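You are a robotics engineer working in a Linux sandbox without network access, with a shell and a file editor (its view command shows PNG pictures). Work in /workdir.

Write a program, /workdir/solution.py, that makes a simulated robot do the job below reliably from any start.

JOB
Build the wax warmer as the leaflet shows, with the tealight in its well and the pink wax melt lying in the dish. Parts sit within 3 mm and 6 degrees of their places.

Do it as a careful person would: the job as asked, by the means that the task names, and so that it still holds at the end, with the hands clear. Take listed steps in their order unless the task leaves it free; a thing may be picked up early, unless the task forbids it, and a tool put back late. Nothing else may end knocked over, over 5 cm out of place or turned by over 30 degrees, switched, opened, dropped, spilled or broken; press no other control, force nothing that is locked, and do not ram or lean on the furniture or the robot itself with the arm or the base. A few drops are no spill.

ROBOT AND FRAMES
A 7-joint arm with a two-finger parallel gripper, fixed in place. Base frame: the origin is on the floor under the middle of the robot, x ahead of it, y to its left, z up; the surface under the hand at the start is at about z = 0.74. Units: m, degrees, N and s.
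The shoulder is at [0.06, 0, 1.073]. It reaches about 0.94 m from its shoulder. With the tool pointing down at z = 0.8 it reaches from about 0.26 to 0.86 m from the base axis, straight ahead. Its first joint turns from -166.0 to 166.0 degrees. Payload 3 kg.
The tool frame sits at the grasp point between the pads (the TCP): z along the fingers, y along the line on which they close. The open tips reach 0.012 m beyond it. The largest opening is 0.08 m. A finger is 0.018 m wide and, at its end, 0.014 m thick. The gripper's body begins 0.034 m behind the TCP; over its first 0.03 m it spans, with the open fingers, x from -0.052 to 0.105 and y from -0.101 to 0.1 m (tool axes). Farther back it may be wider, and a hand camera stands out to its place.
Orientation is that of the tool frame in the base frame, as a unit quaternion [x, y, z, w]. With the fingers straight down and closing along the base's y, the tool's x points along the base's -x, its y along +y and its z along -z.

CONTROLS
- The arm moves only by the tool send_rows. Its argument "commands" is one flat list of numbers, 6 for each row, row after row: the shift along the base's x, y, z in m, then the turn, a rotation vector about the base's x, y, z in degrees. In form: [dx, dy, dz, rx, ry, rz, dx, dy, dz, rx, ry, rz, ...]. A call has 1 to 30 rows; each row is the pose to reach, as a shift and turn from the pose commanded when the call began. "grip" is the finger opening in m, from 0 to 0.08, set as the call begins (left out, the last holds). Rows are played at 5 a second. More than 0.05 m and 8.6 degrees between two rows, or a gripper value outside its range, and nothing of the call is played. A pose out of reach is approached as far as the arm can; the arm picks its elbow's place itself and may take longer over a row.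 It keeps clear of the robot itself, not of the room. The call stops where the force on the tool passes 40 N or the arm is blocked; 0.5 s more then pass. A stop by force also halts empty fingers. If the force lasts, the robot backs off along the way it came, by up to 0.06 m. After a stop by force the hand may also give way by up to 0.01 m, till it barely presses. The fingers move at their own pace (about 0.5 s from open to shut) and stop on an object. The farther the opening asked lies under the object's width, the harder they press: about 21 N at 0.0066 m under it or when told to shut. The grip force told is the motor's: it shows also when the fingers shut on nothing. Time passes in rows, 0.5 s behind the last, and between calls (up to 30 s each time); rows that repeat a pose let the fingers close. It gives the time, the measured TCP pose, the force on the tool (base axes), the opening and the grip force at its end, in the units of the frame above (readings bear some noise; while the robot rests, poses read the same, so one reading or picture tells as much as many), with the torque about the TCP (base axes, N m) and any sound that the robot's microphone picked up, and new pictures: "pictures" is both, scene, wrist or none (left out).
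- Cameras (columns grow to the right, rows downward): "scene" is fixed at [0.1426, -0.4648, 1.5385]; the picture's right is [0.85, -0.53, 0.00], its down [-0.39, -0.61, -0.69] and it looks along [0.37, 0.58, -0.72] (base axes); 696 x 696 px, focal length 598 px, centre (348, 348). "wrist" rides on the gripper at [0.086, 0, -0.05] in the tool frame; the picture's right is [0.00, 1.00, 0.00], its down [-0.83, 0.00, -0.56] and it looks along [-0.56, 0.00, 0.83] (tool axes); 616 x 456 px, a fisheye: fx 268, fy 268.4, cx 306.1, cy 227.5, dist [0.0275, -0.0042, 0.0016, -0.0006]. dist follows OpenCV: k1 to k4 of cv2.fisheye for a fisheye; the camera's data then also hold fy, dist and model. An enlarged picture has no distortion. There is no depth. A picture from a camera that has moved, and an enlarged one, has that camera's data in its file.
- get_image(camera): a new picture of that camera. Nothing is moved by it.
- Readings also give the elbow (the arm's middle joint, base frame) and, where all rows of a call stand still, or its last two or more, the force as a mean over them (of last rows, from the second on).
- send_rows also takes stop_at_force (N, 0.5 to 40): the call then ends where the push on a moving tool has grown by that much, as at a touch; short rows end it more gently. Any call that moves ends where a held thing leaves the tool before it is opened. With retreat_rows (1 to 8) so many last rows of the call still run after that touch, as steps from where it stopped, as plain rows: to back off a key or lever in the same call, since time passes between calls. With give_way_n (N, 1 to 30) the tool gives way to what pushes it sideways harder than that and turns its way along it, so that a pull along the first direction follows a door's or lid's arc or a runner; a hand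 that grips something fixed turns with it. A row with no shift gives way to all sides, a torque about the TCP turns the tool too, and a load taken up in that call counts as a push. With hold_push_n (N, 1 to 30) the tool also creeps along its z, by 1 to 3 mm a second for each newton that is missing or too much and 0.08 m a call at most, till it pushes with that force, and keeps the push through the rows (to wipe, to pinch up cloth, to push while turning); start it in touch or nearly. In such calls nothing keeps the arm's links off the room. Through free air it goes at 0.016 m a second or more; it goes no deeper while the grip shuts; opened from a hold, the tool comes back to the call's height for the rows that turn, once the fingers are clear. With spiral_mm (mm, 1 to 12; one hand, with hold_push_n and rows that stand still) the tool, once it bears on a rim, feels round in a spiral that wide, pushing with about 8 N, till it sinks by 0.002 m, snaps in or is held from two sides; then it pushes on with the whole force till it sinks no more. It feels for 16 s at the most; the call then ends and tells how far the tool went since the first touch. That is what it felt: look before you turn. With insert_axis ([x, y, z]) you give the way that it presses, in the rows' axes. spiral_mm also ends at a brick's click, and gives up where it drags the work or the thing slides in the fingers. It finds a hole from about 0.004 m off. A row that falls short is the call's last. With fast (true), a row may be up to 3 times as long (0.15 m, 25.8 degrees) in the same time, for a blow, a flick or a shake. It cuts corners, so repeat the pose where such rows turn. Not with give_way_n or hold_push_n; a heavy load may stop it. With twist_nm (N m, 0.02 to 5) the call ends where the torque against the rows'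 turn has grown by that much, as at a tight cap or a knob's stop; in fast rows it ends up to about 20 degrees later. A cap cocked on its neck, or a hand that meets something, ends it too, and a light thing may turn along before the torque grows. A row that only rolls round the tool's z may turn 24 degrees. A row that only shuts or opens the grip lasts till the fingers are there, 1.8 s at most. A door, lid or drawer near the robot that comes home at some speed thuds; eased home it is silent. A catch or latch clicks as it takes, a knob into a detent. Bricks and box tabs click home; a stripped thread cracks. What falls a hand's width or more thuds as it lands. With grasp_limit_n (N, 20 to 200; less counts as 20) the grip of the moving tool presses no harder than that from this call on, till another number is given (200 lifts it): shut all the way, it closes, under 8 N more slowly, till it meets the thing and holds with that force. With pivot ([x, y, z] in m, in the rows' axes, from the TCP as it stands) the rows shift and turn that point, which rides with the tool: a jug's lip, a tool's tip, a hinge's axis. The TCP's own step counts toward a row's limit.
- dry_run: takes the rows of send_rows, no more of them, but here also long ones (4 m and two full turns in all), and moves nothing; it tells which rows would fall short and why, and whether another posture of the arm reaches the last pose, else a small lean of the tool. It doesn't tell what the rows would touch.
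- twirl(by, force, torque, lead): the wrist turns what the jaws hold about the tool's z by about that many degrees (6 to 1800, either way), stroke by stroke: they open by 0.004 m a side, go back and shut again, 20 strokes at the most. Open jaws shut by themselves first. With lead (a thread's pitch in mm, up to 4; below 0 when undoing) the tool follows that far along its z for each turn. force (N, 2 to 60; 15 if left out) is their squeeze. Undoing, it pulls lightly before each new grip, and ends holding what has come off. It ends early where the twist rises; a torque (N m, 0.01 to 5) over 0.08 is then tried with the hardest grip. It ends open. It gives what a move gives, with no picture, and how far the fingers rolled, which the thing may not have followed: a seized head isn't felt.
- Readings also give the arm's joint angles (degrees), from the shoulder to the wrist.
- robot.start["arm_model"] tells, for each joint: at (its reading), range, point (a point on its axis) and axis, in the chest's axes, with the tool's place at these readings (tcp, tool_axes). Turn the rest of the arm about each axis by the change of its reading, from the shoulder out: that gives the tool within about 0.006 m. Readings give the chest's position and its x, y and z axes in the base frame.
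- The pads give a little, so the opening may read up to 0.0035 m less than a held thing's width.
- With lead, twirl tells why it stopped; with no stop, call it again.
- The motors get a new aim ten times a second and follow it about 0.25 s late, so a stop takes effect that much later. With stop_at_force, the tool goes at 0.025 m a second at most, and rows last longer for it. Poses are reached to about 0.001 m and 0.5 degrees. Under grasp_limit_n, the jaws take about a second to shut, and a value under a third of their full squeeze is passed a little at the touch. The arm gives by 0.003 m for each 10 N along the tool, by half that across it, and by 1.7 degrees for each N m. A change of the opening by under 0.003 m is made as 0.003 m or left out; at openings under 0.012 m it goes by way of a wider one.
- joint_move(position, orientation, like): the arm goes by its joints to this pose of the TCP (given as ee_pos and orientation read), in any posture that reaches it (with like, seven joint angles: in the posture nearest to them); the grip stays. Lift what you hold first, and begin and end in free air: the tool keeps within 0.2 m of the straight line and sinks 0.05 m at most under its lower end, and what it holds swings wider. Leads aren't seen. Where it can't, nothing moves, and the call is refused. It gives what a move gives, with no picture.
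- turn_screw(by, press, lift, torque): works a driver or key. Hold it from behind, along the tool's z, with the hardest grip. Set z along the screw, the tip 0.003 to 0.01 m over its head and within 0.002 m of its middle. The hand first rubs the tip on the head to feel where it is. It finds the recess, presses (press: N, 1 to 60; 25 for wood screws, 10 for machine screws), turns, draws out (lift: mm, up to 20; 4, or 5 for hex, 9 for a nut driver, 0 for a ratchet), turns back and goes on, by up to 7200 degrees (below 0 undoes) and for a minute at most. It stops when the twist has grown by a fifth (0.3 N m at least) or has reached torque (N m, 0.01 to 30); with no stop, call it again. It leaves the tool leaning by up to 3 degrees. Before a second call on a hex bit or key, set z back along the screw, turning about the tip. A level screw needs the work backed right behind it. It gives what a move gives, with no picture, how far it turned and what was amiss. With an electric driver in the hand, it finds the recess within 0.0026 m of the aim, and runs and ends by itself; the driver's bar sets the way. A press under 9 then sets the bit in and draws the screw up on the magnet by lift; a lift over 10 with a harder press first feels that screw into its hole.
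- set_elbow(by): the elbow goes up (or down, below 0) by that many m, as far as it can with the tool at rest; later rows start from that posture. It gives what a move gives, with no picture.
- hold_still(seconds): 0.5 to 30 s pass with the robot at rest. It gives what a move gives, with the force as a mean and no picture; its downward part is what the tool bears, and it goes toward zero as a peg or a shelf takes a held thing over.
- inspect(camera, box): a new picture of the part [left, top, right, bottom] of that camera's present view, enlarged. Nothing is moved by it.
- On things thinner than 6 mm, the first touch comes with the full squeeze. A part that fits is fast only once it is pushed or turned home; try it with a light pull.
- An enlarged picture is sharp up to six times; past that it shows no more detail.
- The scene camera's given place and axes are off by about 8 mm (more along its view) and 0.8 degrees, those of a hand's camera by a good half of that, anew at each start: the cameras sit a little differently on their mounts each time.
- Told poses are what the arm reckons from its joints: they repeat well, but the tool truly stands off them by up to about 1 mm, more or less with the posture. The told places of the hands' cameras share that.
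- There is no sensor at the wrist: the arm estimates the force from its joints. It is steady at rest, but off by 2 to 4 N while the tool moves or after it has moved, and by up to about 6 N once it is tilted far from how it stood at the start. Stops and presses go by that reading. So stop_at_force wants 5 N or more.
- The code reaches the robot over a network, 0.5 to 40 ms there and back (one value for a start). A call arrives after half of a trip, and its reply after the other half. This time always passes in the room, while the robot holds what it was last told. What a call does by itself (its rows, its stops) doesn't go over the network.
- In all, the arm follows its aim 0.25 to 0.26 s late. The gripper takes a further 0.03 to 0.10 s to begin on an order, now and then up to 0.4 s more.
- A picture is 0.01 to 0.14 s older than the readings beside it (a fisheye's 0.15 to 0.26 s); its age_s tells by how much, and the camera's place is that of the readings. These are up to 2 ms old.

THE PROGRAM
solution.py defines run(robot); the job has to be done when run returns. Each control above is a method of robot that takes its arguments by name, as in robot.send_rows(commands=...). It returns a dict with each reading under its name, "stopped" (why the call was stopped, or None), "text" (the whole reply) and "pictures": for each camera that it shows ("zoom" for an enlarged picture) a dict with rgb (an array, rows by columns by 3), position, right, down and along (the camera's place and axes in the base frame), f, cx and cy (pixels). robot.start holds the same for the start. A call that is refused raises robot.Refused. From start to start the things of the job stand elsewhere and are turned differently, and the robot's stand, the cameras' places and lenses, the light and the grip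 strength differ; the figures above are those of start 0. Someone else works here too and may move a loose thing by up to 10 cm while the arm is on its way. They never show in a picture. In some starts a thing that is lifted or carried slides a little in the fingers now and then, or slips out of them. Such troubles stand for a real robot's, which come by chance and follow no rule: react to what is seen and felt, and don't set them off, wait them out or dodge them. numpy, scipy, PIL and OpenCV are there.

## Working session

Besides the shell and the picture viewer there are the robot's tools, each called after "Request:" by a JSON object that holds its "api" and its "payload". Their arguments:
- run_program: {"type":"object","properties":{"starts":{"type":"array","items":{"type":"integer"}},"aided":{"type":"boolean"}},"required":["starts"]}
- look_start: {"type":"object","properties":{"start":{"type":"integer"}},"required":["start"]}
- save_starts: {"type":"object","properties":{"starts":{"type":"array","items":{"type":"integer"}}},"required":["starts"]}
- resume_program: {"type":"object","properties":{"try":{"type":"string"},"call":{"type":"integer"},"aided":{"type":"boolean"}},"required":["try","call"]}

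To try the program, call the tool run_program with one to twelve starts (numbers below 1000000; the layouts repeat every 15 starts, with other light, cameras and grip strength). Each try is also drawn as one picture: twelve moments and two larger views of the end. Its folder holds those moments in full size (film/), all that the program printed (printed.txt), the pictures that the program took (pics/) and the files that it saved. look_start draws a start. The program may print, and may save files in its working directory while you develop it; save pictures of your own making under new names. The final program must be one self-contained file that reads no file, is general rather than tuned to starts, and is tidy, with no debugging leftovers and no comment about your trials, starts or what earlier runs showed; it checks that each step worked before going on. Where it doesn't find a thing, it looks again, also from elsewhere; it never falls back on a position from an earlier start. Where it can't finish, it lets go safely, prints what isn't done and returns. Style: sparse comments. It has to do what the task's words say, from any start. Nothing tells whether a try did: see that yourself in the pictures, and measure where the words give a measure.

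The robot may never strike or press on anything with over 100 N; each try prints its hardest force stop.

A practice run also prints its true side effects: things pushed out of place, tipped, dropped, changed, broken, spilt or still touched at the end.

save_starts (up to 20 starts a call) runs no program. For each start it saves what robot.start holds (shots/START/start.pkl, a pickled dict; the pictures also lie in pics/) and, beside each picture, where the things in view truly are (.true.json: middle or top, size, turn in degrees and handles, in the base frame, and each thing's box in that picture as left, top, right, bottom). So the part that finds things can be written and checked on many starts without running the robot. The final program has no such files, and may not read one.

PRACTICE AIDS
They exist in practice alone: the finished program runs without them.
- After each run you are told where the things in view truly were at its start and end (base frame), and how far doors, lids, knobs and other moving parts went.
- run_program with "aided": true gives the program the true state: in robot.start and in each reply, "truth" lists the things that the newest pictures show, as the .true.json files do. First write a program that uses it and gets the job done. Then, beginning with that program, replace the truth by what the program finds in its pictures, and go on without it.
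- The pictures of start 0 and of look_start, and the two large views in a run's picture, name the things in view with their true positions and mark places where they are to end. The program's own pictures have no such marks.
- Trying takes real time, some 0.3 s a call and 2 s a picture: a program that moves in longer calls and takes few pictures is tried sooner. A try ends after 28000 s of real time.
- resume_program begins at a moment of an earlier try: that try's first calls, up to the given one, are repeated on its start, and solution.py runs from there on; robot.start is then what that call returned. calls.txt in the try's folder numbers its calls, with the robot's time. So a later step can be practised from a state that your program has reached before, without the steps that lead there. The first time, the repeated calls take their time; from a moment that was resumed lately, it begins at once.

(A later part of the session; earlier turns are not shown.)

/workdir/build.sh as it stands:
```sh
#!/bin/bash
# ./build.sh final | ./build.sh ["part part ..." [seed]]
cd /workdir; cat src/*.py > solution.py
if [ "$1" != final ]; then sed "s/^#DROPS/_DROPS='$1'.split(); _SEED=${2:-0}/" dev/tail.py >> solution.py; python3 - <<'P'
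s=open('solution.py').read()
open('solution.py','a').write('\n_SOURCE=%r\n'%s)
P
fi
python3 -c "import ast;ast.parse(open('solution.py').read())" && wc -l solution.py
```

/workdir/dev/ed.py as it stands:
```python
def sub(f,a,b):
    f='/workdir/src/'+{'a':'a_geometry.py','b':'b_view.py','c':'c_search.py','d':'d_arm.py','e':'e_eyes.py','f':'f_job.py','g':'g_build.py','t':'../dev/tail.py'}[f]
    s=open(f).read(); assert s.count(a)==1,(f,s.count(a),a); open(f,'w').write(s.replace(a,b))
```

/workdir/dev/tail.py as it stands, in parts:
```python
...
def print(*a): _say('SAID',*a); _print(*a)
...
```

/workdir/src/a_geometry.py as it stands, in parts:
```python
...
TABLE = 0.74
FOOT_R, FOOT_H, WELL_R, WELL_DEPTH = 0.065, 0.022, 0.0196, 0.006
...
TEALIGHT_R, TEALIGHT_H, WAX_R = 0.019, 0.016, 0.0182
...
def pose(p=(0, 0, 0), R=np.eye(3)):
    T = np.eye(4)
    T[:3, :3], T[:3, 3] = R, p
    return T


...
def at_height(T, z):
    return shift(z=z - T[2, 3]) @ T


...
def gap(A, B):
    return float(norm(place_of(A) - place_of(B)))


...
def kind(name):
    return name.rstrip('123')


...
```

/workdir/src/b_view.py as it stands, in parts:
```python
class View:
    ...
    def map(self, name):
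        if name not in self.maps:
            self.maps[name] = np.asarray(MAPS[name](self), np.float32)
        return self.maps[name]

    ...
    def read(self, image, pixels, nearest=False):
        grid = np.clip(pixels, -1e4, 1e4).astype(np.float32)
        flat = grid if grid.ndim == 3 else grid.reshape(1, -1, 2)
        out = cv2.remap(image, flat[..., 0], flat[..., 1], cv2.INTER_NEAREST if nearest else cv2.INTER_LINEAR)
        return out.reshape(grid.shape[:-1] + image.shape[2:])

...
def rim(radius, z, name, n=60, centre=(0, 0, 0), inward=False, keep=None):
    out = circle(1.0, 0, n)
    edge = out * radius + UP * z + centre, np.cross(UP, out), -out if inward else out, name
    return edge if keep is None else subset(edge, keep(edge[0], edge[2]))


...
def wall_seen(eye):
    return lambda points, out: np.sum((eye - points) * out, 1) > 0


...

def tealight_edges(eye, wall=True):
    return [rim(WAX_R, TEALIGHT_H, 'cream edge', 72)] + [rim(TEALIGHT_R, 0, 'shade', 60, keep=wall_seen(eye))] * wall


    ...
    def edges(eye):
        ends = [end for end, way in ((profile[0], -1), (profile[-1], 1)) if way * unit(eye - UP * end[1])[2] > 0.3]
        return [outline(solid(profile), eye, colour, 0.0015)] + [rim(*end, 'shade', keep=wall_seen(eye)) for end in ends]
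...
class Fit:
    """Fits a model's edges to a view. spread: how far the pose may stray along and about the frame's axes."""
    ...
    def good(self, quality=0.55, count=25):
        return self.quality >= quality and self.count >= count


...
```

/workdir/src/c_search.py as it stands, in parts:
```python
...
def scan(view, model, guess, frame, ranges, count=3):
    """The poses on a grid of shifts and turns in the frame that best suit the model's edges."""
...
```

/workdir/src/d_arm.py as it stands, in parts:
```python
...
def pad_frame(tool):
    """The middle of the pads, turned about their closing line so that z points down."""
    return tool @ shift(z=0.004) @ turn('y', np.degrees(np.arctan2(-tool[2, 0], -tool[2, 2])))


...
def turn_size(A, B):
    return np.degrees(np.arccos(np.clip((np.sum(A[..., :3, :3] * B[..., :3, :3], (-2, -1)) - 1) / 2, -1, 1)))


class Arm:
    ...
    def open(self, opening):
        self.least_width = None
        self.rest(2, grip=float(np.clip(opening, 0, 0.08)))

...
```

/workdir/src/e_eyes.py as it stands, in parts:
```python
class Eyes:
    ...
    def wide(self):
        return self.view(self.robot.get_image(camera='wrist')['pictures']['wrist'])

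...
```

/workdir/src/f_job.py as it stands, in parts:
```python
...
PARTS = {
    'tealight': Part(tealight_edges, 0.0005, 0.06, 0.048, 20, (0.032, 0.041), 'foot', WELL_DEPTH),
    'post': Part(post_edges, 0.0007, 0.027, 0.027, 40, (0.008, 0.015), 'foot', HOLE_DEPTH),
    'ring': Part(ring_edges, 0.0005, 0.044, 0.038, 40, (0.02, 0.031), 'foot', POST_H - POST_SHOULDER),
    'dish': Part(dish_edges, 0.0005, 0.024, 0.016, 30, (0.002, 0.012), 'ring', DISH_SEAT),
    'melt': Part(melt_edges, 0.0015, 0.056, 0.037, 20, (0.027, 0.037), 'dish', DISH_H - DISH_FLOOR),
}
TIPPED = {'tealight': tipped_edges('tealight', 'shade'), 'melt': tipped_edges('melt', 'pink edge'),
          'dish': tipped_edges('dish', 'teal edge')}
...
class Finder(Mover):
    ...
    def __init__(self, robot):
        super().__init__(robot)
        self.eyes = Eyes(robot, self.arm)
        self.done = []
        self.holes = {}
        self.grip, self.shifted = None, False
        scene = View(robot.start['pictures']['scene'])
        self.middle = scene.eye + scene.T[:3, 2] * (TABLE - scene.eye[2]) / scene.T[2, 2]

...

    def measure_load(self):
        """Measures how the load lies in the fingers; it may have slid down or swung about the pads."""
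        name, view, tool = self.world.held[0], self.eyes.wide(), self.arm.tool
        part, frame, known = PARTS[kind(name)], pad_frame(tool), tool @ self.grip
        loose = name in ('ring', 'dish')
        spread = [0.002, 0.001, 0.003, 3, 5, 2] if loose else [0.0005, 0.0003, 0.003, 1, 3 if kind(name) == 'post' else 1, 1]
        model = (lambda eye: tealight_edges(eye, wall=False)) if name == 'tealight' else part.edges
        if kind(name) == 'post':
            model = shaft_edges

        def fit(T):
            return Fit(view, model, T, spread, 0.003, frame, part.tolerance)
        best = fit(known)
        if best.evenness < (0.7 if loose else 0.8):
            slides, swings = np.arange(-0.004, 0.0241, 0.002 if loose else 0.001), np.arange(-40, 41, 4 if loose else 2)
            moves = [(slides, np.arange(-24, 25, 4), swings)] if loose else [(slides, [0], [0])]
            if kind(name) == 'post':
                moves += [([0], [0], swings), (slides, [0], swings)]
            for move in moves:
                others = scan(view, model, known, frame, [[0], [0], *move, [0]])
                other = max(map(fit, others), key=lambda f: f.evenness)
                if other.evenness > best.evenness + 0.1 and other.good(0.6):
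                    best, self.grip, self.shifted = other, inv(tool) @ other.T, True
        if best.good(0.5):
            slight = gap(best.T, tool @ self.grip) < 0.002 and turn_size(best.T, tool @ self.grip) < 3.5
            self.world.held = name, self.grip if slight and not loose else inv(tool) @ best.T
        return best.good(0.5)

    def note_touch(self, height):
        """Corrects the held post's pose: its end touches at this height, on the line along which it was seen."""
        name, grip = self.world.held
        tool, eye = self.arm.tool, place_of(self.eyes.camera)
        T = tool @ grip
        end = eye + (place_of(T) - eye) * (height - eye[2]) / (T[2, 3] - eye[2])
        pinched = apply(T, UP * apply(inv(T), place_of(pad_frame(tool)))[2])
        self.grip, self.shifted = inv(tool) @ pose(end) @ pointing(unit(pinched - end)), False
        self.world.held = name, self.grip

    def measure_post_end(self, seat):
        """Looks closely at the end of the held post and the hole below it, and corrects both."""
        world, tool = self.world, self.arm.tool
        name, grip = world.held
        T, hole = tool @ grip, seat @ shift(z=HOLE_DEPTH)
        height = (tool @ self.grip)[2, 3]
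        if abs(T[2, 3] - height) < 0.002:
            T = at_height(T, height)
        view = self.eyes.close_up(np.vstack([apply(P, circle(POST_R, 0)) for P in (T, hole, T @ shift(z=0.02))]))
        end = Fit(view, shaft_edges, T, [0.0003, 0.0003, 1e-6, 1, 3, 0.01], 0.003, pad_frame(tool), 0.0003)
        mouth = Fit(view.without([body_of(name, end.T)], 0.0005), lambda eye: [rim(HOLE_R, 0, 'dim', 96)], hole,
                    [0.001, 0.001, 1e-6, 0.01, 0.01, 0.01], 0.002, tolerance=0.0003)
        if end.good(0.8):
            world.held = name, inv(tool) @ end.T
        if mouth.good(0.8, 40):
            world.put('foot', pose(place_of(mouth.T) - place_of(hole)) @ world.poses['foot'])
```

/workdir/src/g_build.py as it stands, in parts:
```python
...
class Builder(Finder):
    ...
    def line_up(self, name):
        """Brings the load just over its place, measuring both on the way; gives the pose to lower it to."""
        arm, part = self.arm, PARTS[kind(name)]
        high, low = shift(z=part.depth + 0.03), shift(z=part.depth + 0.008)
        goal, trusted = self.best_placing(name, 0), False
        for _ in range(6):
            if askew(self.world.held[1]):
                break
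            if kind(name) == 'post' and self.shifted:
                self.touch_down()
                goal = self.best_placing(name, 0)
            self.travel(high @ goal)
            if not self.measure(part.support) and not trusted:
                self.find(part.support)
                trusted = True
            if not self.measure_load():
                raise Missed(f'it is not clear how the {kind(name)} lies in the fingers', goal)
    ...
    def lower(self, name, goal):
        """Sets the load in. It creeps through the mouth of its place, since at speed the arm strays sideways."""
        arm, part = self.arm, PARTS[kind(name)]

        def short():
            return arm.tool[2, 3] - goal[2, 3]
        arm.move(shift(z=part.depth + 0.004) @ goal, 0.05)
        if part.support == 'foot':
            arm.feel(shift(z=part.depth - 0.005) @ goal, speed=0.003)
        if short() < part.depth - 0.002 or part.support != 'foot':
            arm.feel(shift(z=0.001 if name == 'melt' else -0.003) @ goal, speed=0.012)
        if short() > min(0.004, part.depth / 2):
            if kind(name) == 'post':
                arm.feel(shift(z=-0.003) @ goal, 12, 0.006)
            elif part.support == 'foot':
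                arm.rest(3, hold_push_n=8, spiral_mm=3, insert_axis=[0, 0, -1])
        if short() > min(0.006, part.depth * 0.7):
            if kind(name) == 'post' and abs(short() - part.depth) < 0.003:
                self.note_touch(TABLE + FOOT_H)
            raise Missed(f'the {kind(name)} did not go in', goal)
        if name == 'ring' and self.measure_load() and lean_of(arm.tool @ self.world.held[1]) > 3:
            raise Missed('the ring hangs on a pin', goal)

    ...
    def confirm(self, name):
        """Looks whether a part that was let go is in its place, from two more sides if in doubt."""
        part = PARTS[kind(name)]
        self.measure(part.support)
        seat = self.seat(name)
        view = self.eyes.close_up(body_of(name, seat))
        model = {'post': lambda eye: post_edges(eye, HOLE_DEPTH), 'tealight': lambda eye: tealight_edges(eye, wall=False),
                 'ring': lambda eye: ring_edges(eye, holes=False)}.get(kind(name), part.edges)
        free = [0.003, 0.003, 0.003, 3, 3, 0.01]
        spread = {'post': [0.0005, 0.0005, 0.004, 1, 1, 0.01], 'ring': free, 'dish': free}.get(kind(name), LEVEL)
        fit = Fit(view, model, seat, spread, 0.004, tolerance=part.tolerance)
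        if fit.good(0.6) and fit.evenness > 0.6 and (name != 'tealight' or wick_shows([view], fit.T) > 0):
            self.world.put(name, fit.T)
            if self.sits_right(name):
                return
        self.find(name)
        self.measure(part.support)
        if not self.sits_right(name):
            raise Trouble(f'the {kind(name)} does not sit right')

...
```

View /workdir/a.png

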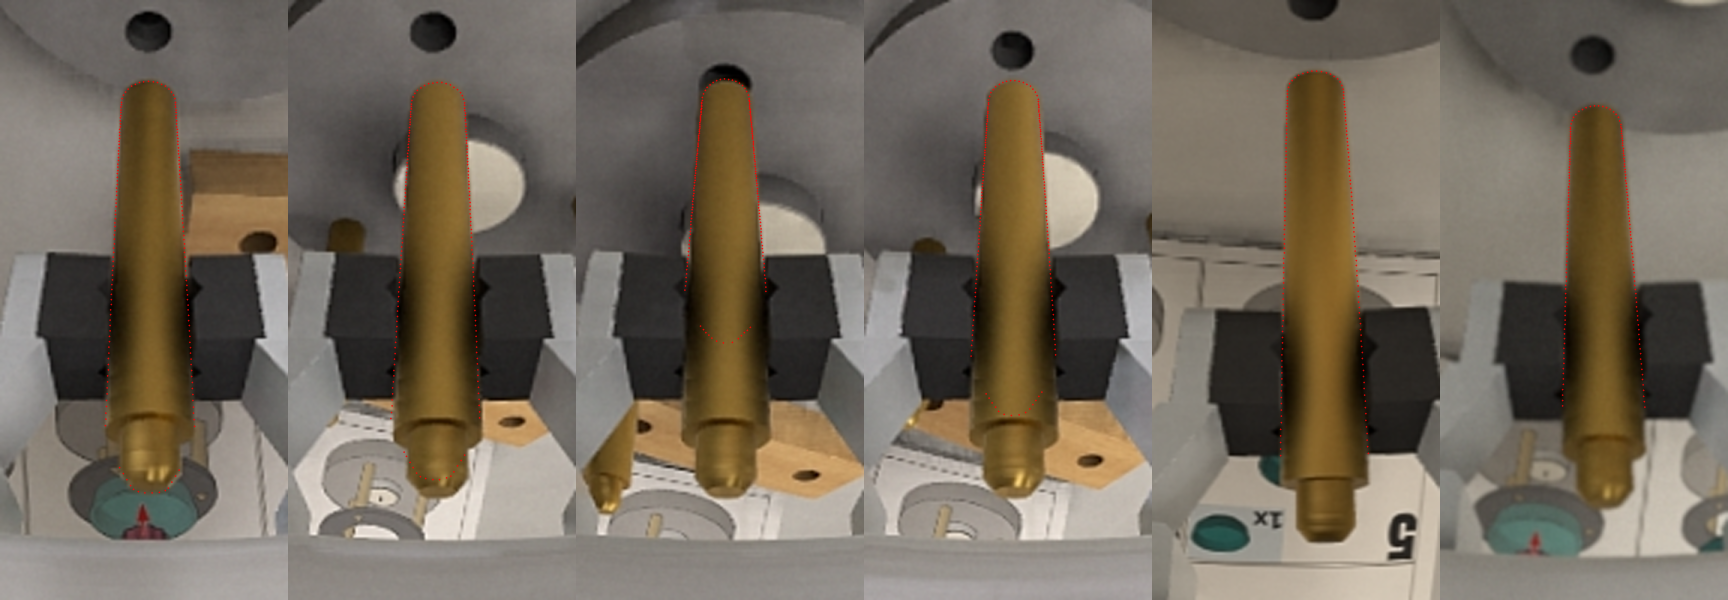

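```bash
cd /workdir && cat dev/ed.py && python3 - <<'E'
exec(open('dev/ed.py').read())
s=open('src/f_job.py').read()
a=s.index("    def measure_load(self):"); b=s.index("    def note_touch(")
new='''    def measure_load(self):
        """Measures how the load lies in the fingers; it may have slid down or swung about the pads."""
        name, view, tool = self.world.held[0], self.eyes.wide(), self.arm.tool
        hold, frame, known = HOLDS[kind(name)], pad_frame(tool), tool @ self.grip

        def fit(T):
            return Fit(view, hold.edges, T, hold.spread, 0.003, frame, PARTS[kind(name)].tolerance)
        best = fit(known)
        for move in hold.moves if best.evenness < hold.needed else []:
            other = max(map(fit, scan(view, hold.edges, known, frame, [[0], [0], *move, [0]])), key=lambda f: f.evenness)
            if other.evenness > best.evenness + 0.1 and other.good(0.6):
                best = other
        if not best.good(0.5):
            return False
        moved = gap(best.T, known) > 0.0025 or turn_size(best.T, known) > 4
        if moved:
            self.grip, self.unsure = inv(tool) @ best.T, kind(name) == 'post'
        self.world.held = name, inv(tool) @ best.T if hold is HOLDS['ring'] or hold is HOLDS['dish'] else self.grip
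        return True

'''
print(s[a:b])
E
cat src/c_search.py
```

```text
def sub(f,a,b):
    f='/workdir/src/'+{'a':'a_geometry.py','b':'b_view.py','c':'c_search.py','d':'d_arm.py','e':'e_eyes.py','f':'f_job.py','g':'g_build.py','t':'../dev/tail.py'}[f]
    s=open(f).read(); assert s.count(a)==1,(f,s.count(a),a); open(f,'w').write(s.replace(a,b))
    def measure_load(self):
        """Measures how the load lies in the fingers; it may have slid down or swung about the pads."""
        name, view, tool = self.world.held[0], self.eyes.wide(), self.arm.tool
        part, frame, known = PARTS[kind(name)], pad_frame(tool), tool @ self.grip
        loose = name in ('ring', 'dish')
        spread = [0.002, 0.001, 0.003, 3, 5, 2] if loose else [0.0005, 0.0003, 0.003, 1, 3 if kind(name) == 'post' else 1, 1]
        model = (lambda eye: tealight_edges(eye, wall=False)) if name == 'tealight' else part.edges
        if kind(name) == 'post':
            model = shaft_edges

        def fit(T):
            return Fit(view, model, T, spread, 0.003, frame, part.tolerance)
        best = fit(known)
        if best.evenness < (0.7 if loose else 0.8):
            slides, swings = np.arange(-0.004, 0.0241, 0.002 if loose else 0.001), np.arange(-40, 41, 4 if loose else 2)
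            moves = [(slides, np.arange(-24, 25, 4), swings)] if loose else [(slides, [0], [0])]
            if kind(name) == 'post':
                moves += [([0], [0], swings), (slides, [0], swings)]
            for move in moves:
                others = scan(view, model, known, frame, [[0], [0], *move, [0]])
                other = max(map(fit, others), key=lambda f: f.evenness)
                if other.evenness > best.evenness + 0.1 and other.good(0.6):
                    best, self.grip, self.shifted = other, inv(tool) @ other.T, True
        if best.good(0.5):
            slight = gap(best.T, tool @ self.grip) < 0.002 and turn_size(best.T, tool @ self.grip) < 3.5
            self.world.held = name, self.grip if slight and not loose else inv(tool) @ best.T
        return best.good(0.5)



class Plan:
    """A view laid out on a level plane, in which shapes are looked for."""

    def __init__(self, view, z, centre, half, cell=0.002):
        self.view, self.cell = view, cell
        steps = np.arange(-half, half + cell / 2, cell)
        self.points = np.stack(np.broadcast_arrays(centre[0] + steps[None], centre[1] + steps[:, None], z), -1)
        self.pixels = view.project(self.points)
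        rays = self.points - view.eye
        distance = norm(rays, axis=2)
        sharp = distance ** 2 / np.maximum(-rays[..., 2], 1e-3) / view.focal[0] < 0.007
        self.free = ((view.read(view.free, self.pixels, True) > 0) & sharp).astype(np.float32)

    def layer(self, name):
        return self.view.read(self.view.map(name), self.pixels)

    def shape(self, size, inside):
        n = int(np.ceil(size / self.cell))
        y, x = np.mgrid[-n:n + 1, -n:n + 1] * self.cell
        kernel = inside(x, y).astype(np.float32)
        return kernel / kernel.sum()

    def band(self, inner, outer, towards=None):
        def inside(x, y):
            sector = True if towards is None else abs(wrap(np.degrees(np.arctan2(y, x)) - towards)) <= 45
            return (np.hypot(x, y) >= inner) & (np.hypot(x, y) <= outer) & sector
        return self.shape(outer, inside)

    def bar(self, yaw, length, width, margin=0.0):
        """A rectangle, or with a margin a frame of that width around it."""
        def inside(x, y):
            c, s, _ = heading(yaw)
            beyond = np.maximum(abs(x * c + y * s) - length / 2, abs(y * c - x * s) - width / 2)
            return (beyond > 0) & (beyond <= margin) if margin else beyond <= 0
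        return self.shape(np.hypot(length, width) / 2 + 1.5 * margin, inside)

    def mean(self, layer, kernel, needed=0.55):
        seen = cv2.filter2D(self.free, -1, kernel, borderType=cv2.BORDER_CONSTANT)
        total = cv2.filter2D(layer * self.free, -1, kernel, borderType=cv2.BORDER_CONSTANT)
        return np.where(seen > needed, total / np.maximum(seen, needed), np.nan)

    def stands_out(self, name, inner, outer):
        layer = self.layer(name)
        return self.mean(layer, inner) - self.mean(layer, outer, 0.3)

    def peaks(self, score, floor, count=3, apart=0.04):
        score = np.nan_to_num(score, nan=-1.0)
        for _ in range(count):
            at = np.unravel_index(score.argmax(), score.shape)
            if score[at] < floor:
                return
            near = norm(self.points - self.points[at], axis=2) < apart
            middle = self.points[near & (score > 0.95 * score[at])].mean(0)
            yield float(score[at]), middle, at
            score = np.where(near, -1.0, score)


def melt_score(plan):
    return plan.stands_out('pink', plan.band(0, 0.013), plan.band(0.028, 0.038))


def dish_score(plan):
    return plan.stands_out('teal', plan.band(0, 0.036), plan.band(0.056, 0.068))


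def ring_score(plan):
    black = plan.layer('black')
    return (plan.mean(black, plan.band(0.035, 0.054)) - plan.mean(black, plan.band(0, 0.024), 0.2)
            - plan.mean(black, plan.band(0.064, 0.076), 0.3))


def tealight_score(plan):
    waxy = plan.layer('light') + 2 * np.clip(plan.layer('yellowness'), -0.03, 0.1)
    inside = plan.band(0, 0.016)
    top = plan.mean(waxy, inside, 0.8)
    sides = np.sort([np.nan_to_num(top - plan.mean(waxy, plan.band(0.02, 0.026, a), 0.4))
                     for a in range(0, 360, 60)], axis=0)
    even = 1 - ramp(np.sqrt(np.maximum(plan.mean(waxy ** 2, inside, 0.8) - top ** 2, 0)), 0.06, 0.16)
    tint = plan.stands_out('yellowness', inside, plan.band(0.021, 0.03))
    lighter = plan.stands_out('light', inside, plan.band(0.07, 0.085))
    return (np.tanh(sides[:3].mean(0) / 0.2) * even * ramp(tint, 0.005, 0.035) * ramp(lighter, -0.1, 0.03)
            * plan.mean(plan.layer('plain'), inside)
            * (1 - ramp(plan.mean(plan.layer('black'), plan.band(0.03, 0.05), 0.2), 0.3, 0.55)))


def lump_score(plan):
    """High where edges of all directions gather on a bare table, as at a small thing of any shape."""
    slopes = np.gradient(cv2.GaussianBlur(plan.layer('light'), (0, 0), 0.7))
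    y, x = slopes / np.maximum(np.hypot(*slopes), 0.025)
    inside = plan.band(0, 0.026)
    xx, yy, xy = (plan.mean(product, inside, 0.6) for product in (x * x, y * y, x * y))
    around = plan.mean(x * x + y * y, plan.band(0.04, 0.055), 0.3)
    return 2 * (xx + yy - np.hypot(xx - yy, 2 * xy) - around) * plan.mean(plan.layer('plain'), inside)


def foot_score(plan):
    light = plan.layer('light')
    top = plan.band(0.024, 0.058)
    level = plan.mean(light, top)
    sides = np.sort([np.nan_to_num(plan.mean(light, plan.band(0.074, 0.088, a), 0.3) - level, nan=0.1)
                     for a in range(0, 360, 60)], axis=0)
    return (np.tanh(sides[1:4].mean(0) / 0.2) * (1 - ramp(sides[3], 0.55, 0.8))
            * ramp(plan.mean(plan.layer('plain'), top), 0.4, 0.8)
            * (1 - ramp(plan.mean(plan.layer('black'), plan.band(0, 0.075)), 0.15, 0.3))
            * ramp(plan.mean(plan.layer('plain'), plan.band(0.074, 0.088), 0.3), 0.3, 0.7))


# Score, height of the plane above the part's underside, least score.
SEARCHES = {
    'melt': (melt_score, MELT_H / 2, 0.45),
    'dish': (dish_score, 0.018, 0.45),
    'ring': (ring_score, RING_H / 2, 0.45),
    'tealight': (tealight_score, TEALIGHT_H, 0.3),
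    'lump': (lump_score, 0.012, 0.7),
    'foot': (foot_score, FOOT_H * 0.7, 0.35),
}


def search(view, name, centre, radius, z=TABLE, strictness=1.0):
    """Places where a part may stand, the likeliest first, as (score, pose)."""
    if name == 'holder':
        return search_holder(view, centre, radius)
    if kind(name) == 'post':
        return search_post(view, centre, radius)
    scorer, height, floor = SEARCHES[name]
    fine = radius < 0.3 or name in ('tealight', 'lump')
    plan = Plan(view, z + height, centre, radius + 0.09, 0.002 if fine else 0.003)
    score = np.where(norm(plan.points[..., :2] - centre[:2], axis=2) <= radius, scorer(plan), np.nan)
    return [(s, upright([p[0], p[1], z])) for s, p, _ in plan.peaks(score, floor * strictness)]


def search_holder(view, centre, radius):
    length, width, height = HOLDER_SIZE
    plan = Plan(view, TABLE + 0.6 * height, centre, radius + 0.09, 0.003 if radius < 0.3 else 0.004)
    yaws = np.arange(0, 180, 7.5)
    scores = np.nan_to_num([plan.stands_out('wood', plan.bar(a, length, width), plan.bar(
        a, length + 0.016, width + 0.016, 0.014)) for a in yaws], nan=-1.0)
    return [(s, upright([p[0], p[1], TABLE], yaws[scores[:, at[0], at[1]].argmax()]))
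            for s, p, at in plan.peaks(scores.max(0), 0.55, apart=0.1)]


def search_post(view, centre, radius):
    """Patches of brass that may be a post, each as a pose that lies on the table."""
    brass = cv2.morphologyEx(((view.map('brass') > 0.4) * view.free).astype(np.uint8), cv2.MORPH_CLOSE, np.ones((3, 3)))
    _, _, stats, middles = cv2.connectedComponentsWithStats(brass)
    found = []
    for area, pixel in zip(stats[1:, cv2.CC_STAT_AREA], middles[1:]):
        ray = view.ray(pixel)
        if area > 12 and ray[2] < -0.2:
            p = view.eye + ray * (TABLE + POST_R - view.eye[2]) / ray[2]
            share = area * view.pixel_size(p) ** 2 / (2 * POST_R * POST_H)
            if 0.12 < share < 5 and norm((p - centre)[:2]) < radius:
                found.append((min(share, 1.0), pose(p) @ turn('y', 90) @ shift(z=-POST_H / 2)))
    return sorted(found, key=lambda f: -f[0])[:3]


def post_directions(views, middle):
    """The poses, end for end but not tip down, of a post whose axis runs through brass in all the views."""
    def score(x):
        axis = heading(x[3]) * np.cos(np.radians(x[4])) + UP * np.sin(np.radians(x[4]))
        line = middle + x[:3] / 1000 + np.linspace(-0.054, 0.054, 37)[:, None] * axis
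        weights = np.where(abs(np.linspace(-0.054, 0.054, 37)) < POST_H / 2, 1.0, -0.7)
        total = 0.0
        for view, soft in zip(views, softened):
            pixels = view.project(line)
            total += weights @ np.where(view.read(view.free, pixels, True) > 0, view.read(soft, pixels) - 0.3, 0)
        return total, axis
    softened = [cv2.GaussianBlur(view.map('brass'), (0, 0), 0.003 / view.pixel_size(middle)) for view in views]
    start = max((np.array([0, 0, 0, a, e]) for a in range(0, 360, 8) for e in (0, 15, 30, 50, 70, 88)), key=lambda x: score(x)[0])
    simplex = np.vstack([start, start + np.diag([5.0] * 5)])
    best = minimize(lambda x: -score(x)[0], start, method='Nelder-Mead', options={'initial_simplex': simplex}).x
    axis = score(best)[1]
    return [pose(middle + best[:3] / 1000) @ pointing(way * axis) @ shift(z=-POST_H / 2)
            for way in (1, -1) if way * axis[2] > -0.77]


def ways_to_lie(name, middle):
    """Rough poses of a round part: flat, leaning, on its side and upside down."""
    turns = [(0, 0)] + [(a, 20) for a in range(0, 360, 90)]
    if name in ('tealight', 'melt'):
        turns += [(a, 90) for a in range(0, 180, 30)]
    if name in ('tealight', 'dish'):
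        turns += [(0, 180)]
    return [upright(middle, a) @ turn('y', lean) @ shift(z=-half_height(name)) for a, lean in turns]


def wick_shows(views, T):
    """Above zero if a wick shows at this end of the tealight, below if it is bare, zero if it is hidden."""
    wick, steps = apply(T, UP * (TEALIGHT_H + 0.001)), np.arange(-0.006, 0.0061, 0.0002)
    brush = cv2.getStructuringElement(cv2.MORPH_ELLIPSE, (13, 13))
    marks = []
    for view in views:
        patch, seen = view.sample('light', wick + steps[:, None] * view.T[:3, 0] + steps[:, None, None] * view.T[:3, 1])
        if seen.all() and unit(view.eye - wick) @ T[:3, 2] > 0.1:
            patch = cv2.GaussianBlur(patch, (0, 0), 1.5)
            thin = cv2.morphologyEx(patch, cv2.MORPH_CLOSE, brush) - cv2.morphologyEx(patch, cv2.MORPH_OPEN, brush)
            marks.append(thin[13:-13, 13:-13].max() - 0.05)
    return max(marks, default=0.0)


def crossing(views, points):
    """Where the lines of sight from the views through these points meet, and by how much they miss."""
    rays = [unit(p - view.eye) for view, p in zip(views, points)]
    across = [np.eye(3) - np.outer(ray, ray) for ray in rays]
    p = np.linalg.lstsq(sum(across), sum(A @ view.eye for A, view in zip(across, views)), rcond=None)[0]
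    return p, max(norm(A @ (p - view.eye)) for A, view in zip(across, views))


def standing_posts(view, points):
    """How much it looks as if a post rose from a hole at each of these places."""
    rays, height = points - view.eye, POST_H - HOLE_DEPTH
    side, ahead = unit(np.cross(rays, UP)), unit(rays * [1, 1, 0])

    def brass(offset):
        value, seen = view.sample('brass', points + offset)
        return np.where(seen, value, 0.3)
    shaft = np.mean([brass(UP * z + side * s) for z in np.linspace(0, height - 0.012, 5) for s in (-0.003, 0.003)], 0)
    beyond = np.mean([brass(-ahead * 0.01), brass(UP * height + ahead * 0.007)], 0)
    return (0.9 * shaft - 0.45 * beyond).astype(np.float32)


def find_foot_holes(view, foot, posts=False):
    """The foot's pose by its three holes, dark or with posts in them, with how plainly they show."""
    plan = Plan(view, foot[2, 3] + FOOT_H, place_of(foot), 0.11, 0.001)
    dark = -plan.stands_out('light', plan.band(0, 0.005), plan.band(0.008, 0.012))
    dark = np.clip(np.nan_to_num(dark, nan=0.15), 0, 0.9).astype(np.float32)
    if posts:
        dark = np.maximum(dark, standing_posts(view, plan.points))
    middle, reach, best = len(dark) // 2, 48, (0.0, foot)
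    for yaw in np.arange(0, 120, 2.0):
        cells = middle + np.round(heading(yaw + np.arange(3) * 120.0) * HOLE_CIRCLE / plan.cell).astype(int)
        each = [dark[y - reach:y + reach + 1, x - reach:x + reach + 1] for x, y, _ in cells]
        score = (np.min(each, 0) + np.mean(each, 0)) / 2
        row, col = np.unravel_index(score.argmax(), score.shape)
        if score[row, col] > best[0]:
            p = plan.points[middle - reach + row, middle - reach + col]
            best = float(score[row, col]), upright(p - UP * FOOT_H, yaw)
    return best


def find_ring_holes(view, ring, yaws):
    """The ring turned about its axis to where the rims of its holes show best."""
    out = circle(1.0, 0, 24)
    centres = heading(yaws[:, None] + np.arange(3) * 120.0).reshape(len(yaws), 3, 1, 3) * HOLE_CIRCLE + UP * RING_H

    def shade(radius):
        return view.sample('shade', apply(ring, (centres + out * radius).reshape(len(yaws), -1, 3)))
    (inside, seen), (outside, also_seen) = shade(RING_HOLE_R - 0.0009), shade(RING_HOLE_R + 0.0009)
    plain = shade(RING_HOLE_R + 0.0027)[0]
    step = np.minimum(norm(inside - outside, axis=2), 0.25) - np.minimum(norm(outside - plain, axis=2), 0.25)
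    return ring @ turn('z', yaws[np.argmax((step * (seen & also_seen)).sum(1))])


def find_rest(view, ring):
    """The pose of the two wooden rails that show around and inside the ring, or None."""
    plan = Plan(view, TABLE + REST_H - 0.003, place_of(ring), 0.09)
    rays = plan.points - view.eye
    level = plan.points + rays * (ring[2, 3] + RING_H / 2 - plan.points[..., 2:]) / rays[..., 2:]
    radius = norm((level - place_of(ring))[..., :2], axis=2)
    wood = ((plan.layer('wood') - 0.3) * plan.free * ((radius < RING_BORE) | (radius > RING_R))).astype(np.float32)
    near = norm((plan.points - place_of(ring))[..., :2], axis=2) < 0.02
    best = 0.04, None
    for yaw in np.arange(0, 180, 3.0):
        c, s, _ = heading(yaw)
        rails = plan.shape(0.072, lambda x, y: (abs(x * c + y * s) < REST_L / 2)
                           & (abs(abs(y * c - x * s) - RAIL_OFFSET) < RAIL_W / 2))
        score = cv2.filter2D(wood, -1, rails) * near
        if score.max() > best[0]:
            best = score.max(), upright(np.r_[plan.points.reshape(-1, 3)[score.argmax(), :2], TABLE], yaw)
    return best[1]


LEAFLET_PINK = leaflet_points([-0.014, 0.052, -0.05, 0.153], [0.127, 0.106, 0.097, 0.066])
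LEAFLET_TEAL = leaflet_points([-0.116, -0.152, 0.031, 0.073, 0.133, 0.173, 0.153, 0.153],
                              [0.127, 0.091, 0.109, 0.107, 0.066, 0.066, 0.046, 0.086])


def find_leaflet(view):
    """The leaflet's pose by the pink and teal spots of its print, with a score."""
    soft = {name: cv2.GaussianBlur(view.map(name) * view.free, (0, 0), 1.2) for name in ('pink', 'teal')}

    def score(x):
        T = upright([x[0], x[1], TABLE], x[2])
        if (view.eye - place_of(T)) @ T[:3, 1] > 0.2:
            return 0.0
        return sum(view.read(soft[name], view.project(apply(T, spots))).mean()
                   for name, spots in (('pink', LEAFLET_PINK), ('teal', LEAFLET_TEAL))) / 2
    _, _, stats, blobs = cv2.connectedComponentsWithStats((soft['pink'] > 0.4).astype(np.uint8))
    trials = []
    for blob in blobs[1:][np.argsort(-stats[1:, cv2.CC_STAT_AREA])[:8]]:
        ray = view.ray(blob)
        for spot in LEAFLET_PINK if ray[2] < -0.05 else []:
            at = view.eye + ray * (TABLE + spot[2] - view.eye[2]) / ray[2]
            for yaw in azimuth(at) - 90 + np.arange(-75, 76, 3.0):
                trials.append(np.r_[(at - apply(turn('z', yaw), spot))[:2], yaw])
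    if not trials:
        return 0.0, None
    start = max(trials, key=score)
    simplex = np.vstack([start, start + np.diag([0.004, 0.004, 2.0])])
    best = minimize(lambda x: -score(x), start, method='Nelder-Mead', options={'initial_simplex': simplex})
    return -best.fun, upright([best.x[0], best.x[1], TABLE], best.x[2])


def leaflet_face(leaflet):
    u, s = np.meshgrid(np.linspace(-LEAFLET_W / 2, LEAFLET_W / 2, 9), [0.005, LEAFLET_L / 2, LEAFLET_L])
    face = apply(leaflet, leaflet_points(u, s))
    return [face[:, i:i + 2].reshape(-1, 3) for i in range(8)]


def scan(view, model, guess, frame, ranges, count=3):
    """The poses on a grid of shifts and turns in the frame that best suit the model's edges."""
    grid = np.stack(np.meshgrid(*ranges), -1).reshape(-1, 6)
    moves = np.tile(np.eye(4), (len(grid), 1, 1))
    moves[:, :3, 3], moves[:, :3, :3] = grid[:, :3], Rotation.from_rotvec(grid[:, 3:], degrees=True).as_matrix()
    poses = frame @ moves @ inv(frame) @ guess
    score = np.zeros(len(poses))
    for points, _, out, name in model(apply(inv(guess), view.eye)):
        if view.map(name).ndim == 2 and len(points):
            every = slice(None, None, 1 + len(points) // 70)
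            (inner, seen), (outer, also_seen) = (
                view.sample(name, (points + d * out)[every] @ poses[:, :3, :3].swapaxes(1, 2) + poses[:, None, :3, 3])
                for d in (-0.0015, 0.0015))
            score += (np.tanh((inner - outer) / 0.15) * (seen & also_seen)).mean(1)
    return poses[np.argsort(-score)[:count]]
```

```bash
cd /workdir && python3 - <<'E'
exec(open('dev/ed.py').read())
s=open('src/f_job.py').read()
a=s.index("    def measure_load(self):"); b=s.index("    def note_touch(")
new='''    def measure_load(self):
        """Measures how the load lies in the fingers; it may have slid down or swung about the pads."""
        name, view, tool = self.world.held[0], self.eyes.wide(), self.arm.tool
        hold, frame, known = HOLDS[kind(name)], pad_frame(tool), tool @ self.grip

        def fit(T):
            return Fit(view, hold.edges, T, hold.spread, 0.003, frame, PARTS[kind(name)].tolerance)
        best = fit(known)
        for move in hold.moves if best.evenness < hold.needed else []:
            other = max(map(fit, scan(view, hold.edges, known, frame, move)), key=lambda f: f.evenness)
            if other.evenness > best.evenness + 0.1 and other.good(0.6):
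                best = other
        if not best.good(0.5):
            return False
        if gap(best.T, known) > 0.0025 or turn_size(best.T, known) > 4:
            self.grip, self.unsure = inv(tool) @ best.T, kind(name) == 'post'
        self.world.held = name, inv(tool) @ best.T if name in ('ring', 'dish') else self.grip
        return True

'''
open('src/f_job.py','w').write(s[:a]+new+s[b:])
sub('f',"TIPPED = {","""
# For a held part: the edges that show, how far a fit may stray, how well it has to match, and the slides, rolls and
# swings that are tried if it does not.
Hold = namedtuple('Hold', 'edges spread needed moves')
SLIDES, ROLLS, SWINGS = np.arange(-0.004, 0.0241, 0.001), np.arange(-24, 25, 4), np.arange(-40, 41, 2)
HOLDS = {
    'tealight': Hold(wax_edges, [0.0005, 0.0003, 0.003, 1, 1, 1], 0.8, [(SLIDES, 0, 0)]),
    'post': Hold(shaft_edges, [0.0005, 0.0003, 0.0001, 1, 2, 1], 0.8, [(SLIDES, 0, 0), (0, 0, SWINGS), (SLIDES, 0, SWINGS)]),
    'ring': Hold(ring_edges, [0.002, 0.001, 0.003, 3, 5, 2], 0.7, [(SLIDES[::2], ROLLS, SWINGS[::2])]),
    'dish': Hold(dish_edges, [0.002, 0.001, 0.003, 3, 5, 2], 0.7, [(SLIDES[::2], ROLLS, SWINGS[::2])]),
    'melt': Hold(melt_edges, [0.0005, 0.0003, 0.003, 1, 1, 1], 0.8, [(SLIDES, 0, 0)]),
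}
TIPPED = {""")
sub('c','''def scan(view, model, guess, frame, ranges, count=3):
    """The poses on a grid of shifts and turns in the frame that best suit the model's edges."""
    grid = np.stack(np.meshgrid(*ranges), -1).reshape(-1, 6)''','''def scan(view, model, guess, frame, ranges, count=3):
    """The poses that best suit the model's edges, of those shifted along the frame's z and turned about its x and y."""
    grid = np.stack(np.meshgrid(0, 0, *ranges, 0), -1).reshape(-1, 6)''')
sub('b','''def tealight_edges(eye, wall=True):
    return [rim(WAX_R, TEALIGHT_H, 'cream edge', 72)] + [rim(TEALIGHT_R, 0, 'shade', 60, keep=wall_seen(eye))] * wall''','''def wax_edges(eye):
    return [rim(WAX_R, TEALIGHT_H, 'cream edge', 72)]


def tealight_edges(eye):
    return wax_edges(eye) + [rim(TEALIGHT_R, 0, 'shade', 60, keep=wall_seen(eye))]''')
sub('g',"'tealight': lambda eye: tealight_edges(eye, wall=False),","'tealight': wax_edges,")
sub('f',"self.grip, self.shifted = None, False","self.grip, self.unsure = None, False")
sub('f',"self.grip, self.shifted = inv(tool) @ pose(end)","self.grip, self.unsure = inv(tool) @ pose(end)")
sub('f','''        height = (tool @ self.grip)[2, 3]
        if abs(T[2, 3] - height) < 0.002:
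            T = at_height(T, height)
''','')
s=open('src/g_build.py').read()
s=s.replace("kind(name) == 'post' and self.shifted","self.unsure").replace("not (self.unsure)","not self.unsure").replace("self.shifted","self.unsure")
open('src/g_build.py','w').write(s)
sub('g','''            if kind(name) == 'post' and abs(short() - part.depth) < 0.003:
                self.note_touch(TABLE + FOOT_H)
''','''            self.unsure = kind(name) == 'post' and abs(short() - part.depth) > 0.0015
''')
E
grep -n "unsure" src/*.py; grep -B4 "TROUBLE Missed the post did not go in" runs/01[5-9]*/trace.txt runs/02[01]*/trace.txt | grep "'stop_at_force': 12" | cut -c1-150; grep -B5 "^confirm post" runs/020*/trace.txt | grep "stop_at" | head -8 | cut -c1-150
```

```text
src/f_job.py:119:        self.grip, self.unsure = None, False
src/f_job.py:381:            self.grip, self.unsure = inv(tool) @ best.T, kind(name) == 'post'
src/f_job.py:392:        self.grip, self.unsure = inv(tool) @ pose(end) @ pointing(unit(pinched - end)), False
src/g_build.py:181:        self.grip, self.unsure = inv(pick) @ world.poses[name], False
src/g_build.py:202:            if self.unsure:
src/g_build.py:212:            if gap(high @ goal, arm.aim) > 0.02 or turn_size(goal, arm.aim) > 8 or self.unsure:
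src/g_build.py:223:            if gap(low @ goal, arm.aim) < 0.004 and not self.unsure:
src/g_build.py:244:            self.unsure = kind(name) == 'post' and abs(short() - part.depth) > 0.0015
src/g_build.py:277:            arm.feel(shift(z=0.025 if self.unsure else 0.005) @ goal)
src/g_build.py:278:            touched = arm.feel(shift(z=-0.025 if self.unsure else -0.006) @ goal, speed=0.008) > 0.001
runs/016_start21/trace.txt-  #112 t170 rows16 {'stop_at_force': 12} [594.3 225.6 822.1] F [-1.1 -2.   3.8] w12.0 stopped in row 7: force
runs/018_start26/trace.txt-  #107 t162 rows17 {'stop_at_force': 12} [428.4 483.5 823.1] F [-0.6 -0.2  1.4] w12.0 stopped in row 7: force
runs/018_start26/trace.txt-  #121 t179 rows15 {'stop_at_force': 12} [427.9 483.4 823.2] F [0.8 0.9 0.9] w12.0 stopped in row 7: force
runs/018_start26/trace.txt-  #160 t230 rows14 {'stop_at_force': 12} [467.5 414.2 823.9] F [-1.5 -0.7  2.5] w11.8 stopped in row 7: force
runs/021_start26/trace.txt-  #117 t166 rows17 {'stop_at_force': 12} [467.5 414.9 822.9] F [-1.   0.8  1.7] w11.9 stopped in row 7: force
runs/021_start31/trace.txt-  #115 t160 rows17 {'stop_at_force': 12} [516.1 568.9 823.1] F [-0.4 -0.3  1.9] w11.9 stopped in row 8: force
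runs/021_start32/trace.txt-  #90 t132 rows17 {'stop_at_force': 12} [348.5 493.6 825.2] F [-0.3 -1.   1.2] w12.1 stopped in row 7: force
runs/021_start32/trace.txt-  #128 t182 rows17 {'stop_at_force': 12} [273.4 521.  825.2] F [-1.1 -3.   0. ] w11.7 stopped in row 8: force
runs/021_start35/trace.txt-  #113 t172 rows17 {'stop_at_force': 12} [412.4 707.5 824.6] F [-1.  -0.3  1.7] w11.9 stopped in row 10: force
runs/021_start35/trace.txt-  #176 t253 rows17 {'stop_at_force': 12} [410.7 627.8 823.7] F [-1.1  0.6  1.7] w11.9 stopped in row 8: force
```

```bash
cd /workdir && ./build.sh "ring dish melt" 2
```

```text
2166 solution.py
```

Request:
{"api": "run_program", "payload": {"starts": [26,31,32,33,34], "aided": true}}

```text
start 26: the program ran to its end; ended at 446 s after 296 calls; force stops 0; side effects: none; picture: runs/023_start26/film.png
truly, at the start (base frame, m): warmer foot middle [0.469, 0.46, 0.751], turned -60.0 degrees; brass post middle [0.467, 0.631, 0.788], turned -44.0 degrees; brass post middle [0.5, 0.6, 0.788], turned -44.0 degrees; brass post middle [0.532, 0.569, 0.788], turned -44.0 degrees; tealight middle [0.412, 0.786, 0.748], turned -116.0 degrees; dish ring middle [0.62, 0.36, 0.755], turned -42.0 degrees; wax dish middle [0.605, 0.142, 0.755], turned 140.0 degrees; wax melt middle [0.296, 0.423, 0.748], turned -3.0 degrees
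truly, at the end (base frame, m): warmer foot middle [0.469, 0.46, 0.751], turned -60.0 degrees; brass post middle [0.468, 0.414, 0.789], turned -3.0 degrees; brass post middle [0.429, 0.483, 0.789], turned -94.0 degrees; tealight middle [0.469, 0.46, 0.764], turned -16.0 degrees; dish ring middle [0.469, 0.46, 0.827], turned -60.0 degrees; wax dish middle [0.469, 0.459, 0.836], turned 161.0 degrees; wax melt middle [0.469, 0.46, 0.841], turned -13.0 degrees; post holder middle [0.499, 0.6, 0.751], turned -44.0 degrees; ring rest middle [0.621, 0.36, 0.746], turned -63.0 degrees; leaflet middle [0.709, 0.654, 0.873], turned -32.0 degrees

start 31: the program ran to its end; ended at 639 s after 344 calls; force stops 0; side effects: none; picture: runs/023_start31/film.png
truly, at the start (base frame, m): warmer foot middle [0.499, 0.612, 0.751], turned -40.0 degrees; brass post middle [0.31, 0.554, 0.788], turned -24.0 degrees; brass post middle [0.351, 0.536, 0.788], turned -24.0 degrees; brass post middle [0.392, 0.517, 0.788], turned -24.0 degrees; tealight middle [0.281, 0.698, 0.748], turned 176.0 degrees; dish ring middle [0.644, 0.466, 0.755], turned 2.0 degrees; wax dish middle [0.766, 0.357, 0.755], turned 133.0 degrees; wax melt middle [0.256, 0.808, 0.748], turned 23.0 degrees; post holder middle [0.351, 0.536, 0.751], turned -24.0 degrees; ring rest middle [0.644, 0.466, 0.746], turned -18.0 degrees
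truly, at the end (base frame, m): warmer foot middle [0.499, 0.612, 0.751], turned -40.0 degrees; brass post middle [0.515, 0.569, 0.789], turned 25.0 degrees; brass post middle [0.454, 0.62, 0.789], turned 6.0 degrees; brass post middle [0.529, 0.647, 0.789], turned -73.0 degrees; tealight middle [0.5, 0.612, 0.764], turned 166.0 degrees; dish ring middle [0.504, 0.576, 0.77], turned 92.0 degrees; wax dish middle [0.766, 0.357, 0.755], turned 133.0 degrees; wax melt middle [0.256, 0.808, 0.748], turned 23.0 degrees; post holder middle [0.351, 0.535, 0.751], turned -24.0 degrees; ring rest middle [0.644, 0.466, 0.746], turned -18.0 degrees; leaflet middle [0.78, 0.734, 0.873], turned -43.0 degrees
Stopped: the ring cannot be reached. Not set in: ring, dish, melt.

start 32: the program ran to its end; ended at 512 s after 332 calls; force stops 0; side effects: none; picture: runs/023_start32/film.png
truly, at the start (base frame, m): warmer foot middle [0.319, 0.53, 0.751], turned -140.0 degrees; brass post middle [0.271, 0.796, 0.788], turned -50.0 degrees; brass post middle [0.3, 0.762, 0.788], turned -50.0 degrees; brass post middle [0.328, 0.727, 0.788], turned -50.0 degrees; tealight middle [0.184, 0.727, 0.748], turned 137.0 degrees; dish ring middle [0.5, 0.429, 0.755], turned -24.0 degrees; wax dish middle [0.625, 0.303, 0.755], turned -50.0 degrees; wax melt middle [0.382, 0.662, 0.748], turned -135.0 degrees; post holder middle [0.3, 0.762, 0.751], turned -50.0 degrees
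truly, at the end (base frame, m): warmer foot middle [0.319, 0.53, 0.751], turned -140.0 degrees; brass post middle [0.273, 0.522, 0.789], turned -69.0 degrees; brass post middle [0.348, 0.494, 0.789], turned -30.0 degrees; tealight middle [0.318, 0.53, 0.764], turned 127.0 degrees; dish ring middle [0.319, 0.53, 0.827], turned -20.0 degrees; wax dish middle [0.318, 0.53, 0.835], turned -46.0 degrees; wax melt middle [0.318, 0.531, 0.841], turned -117.0 degrees; ring rest middle [0.5, 0.429, 0.746], turned -44.0 degrees; post holder middle [0.3, 0.762, 0.751], turned -50.0 degrees; leaflet middle [0.604, 0.793, 0.873], turned -43.0 degrees

start 33: the program ran to its end; ended at 391 s after 275 calls; force stops 0; side effects: none; picture: runs/023_start33/film.png
truly, at the start (base frame, m): warmer foot middle [0.566, 0.191, 0.751], turned 132.0 degrees; brass post middle [0.527, 0.426, 0.788], turned -123.0 degrees; brass post middle [0.503, 0.389, 0.788], turned -123.0 degrees; brass post middle [0.478, 0.351, 0.788], turned -123.0 degrees; tealight middle [0.681, 0.488, 0.748], turned -67.0 degrees; dish ring middle [0.609, -0.002, 0.755], turned -74.0 degrees; wax dish middle [0.58, -0.191, 0.755], turned 6.0 degrees; wax melt middle [0.651, 0.32, 0.748], turned 22.0 degrees; post holder middle [0.503, 0.389, 0.751], turned -123.0 degrees
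truly, at the end (base frame, m): warmer foot middle [0.566, 0.191, 0.751], turned 132.0 degrees; brass post middle [0.532, 0.16, 0.789], turned -134.0 degrees; brass post middle [0.61, 0.177, 0.789], turned -143.0 degrees; tealight middle [0.566, 0.19, 0.764], turned -27.0 degrees; dish ring middle [0.566, 0.191, 0.827], turned -108.0 degrees; wax dish middle [0.566, 0.191, 0.835], turned 23.0 degrees; wax melt middle [0.566, 0.19, 0.841], turned 22.0 degrees; ring rest middle [0.604, 0.0, 0.746], turned -96.0 degrees; post holder middle [0.502, 0.389, 0.751], turned -123.0 degrees; leaflet middle [0.891, 0.164, 0.873], turned -90.0 degrees

start 34: the program ran to its end; ended at 861 s after 480 calls; force stops 0; side effects: none; picture: runs/023_start34/film.png
truly, at the start (base frame, m): warmer foot middle [0.558, 0.088, 0.751], turned -4.0 degrees; brass post middle [0.685, 0.293, 0.788], turned -81.0 degrees; brass post middle [0.692, 0.248, 0.788], turned -81.0 degrees; brass post middle [0.699, 0.204, 0.788], turned -81.0 degrees; tealight middle [0.699, 0.014, 0.748], turned 11.0 degrees; dish ring middle [0.52, -0.07, 0.755], turned -74.0 degrees; wax dish middle [0.609, -0.322, 0.755], turned 98.0 degrees; wax melt middle [0.511, 0.232, 0.748], turned -165.0 degrees; post holder middle [0.692, 0.248, 0.751], turned -81.0 degrees
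truly, at the end (base frame, m): 
Stopped: the fingers met something on the way to the dish. Not set in: dish, melt.
```

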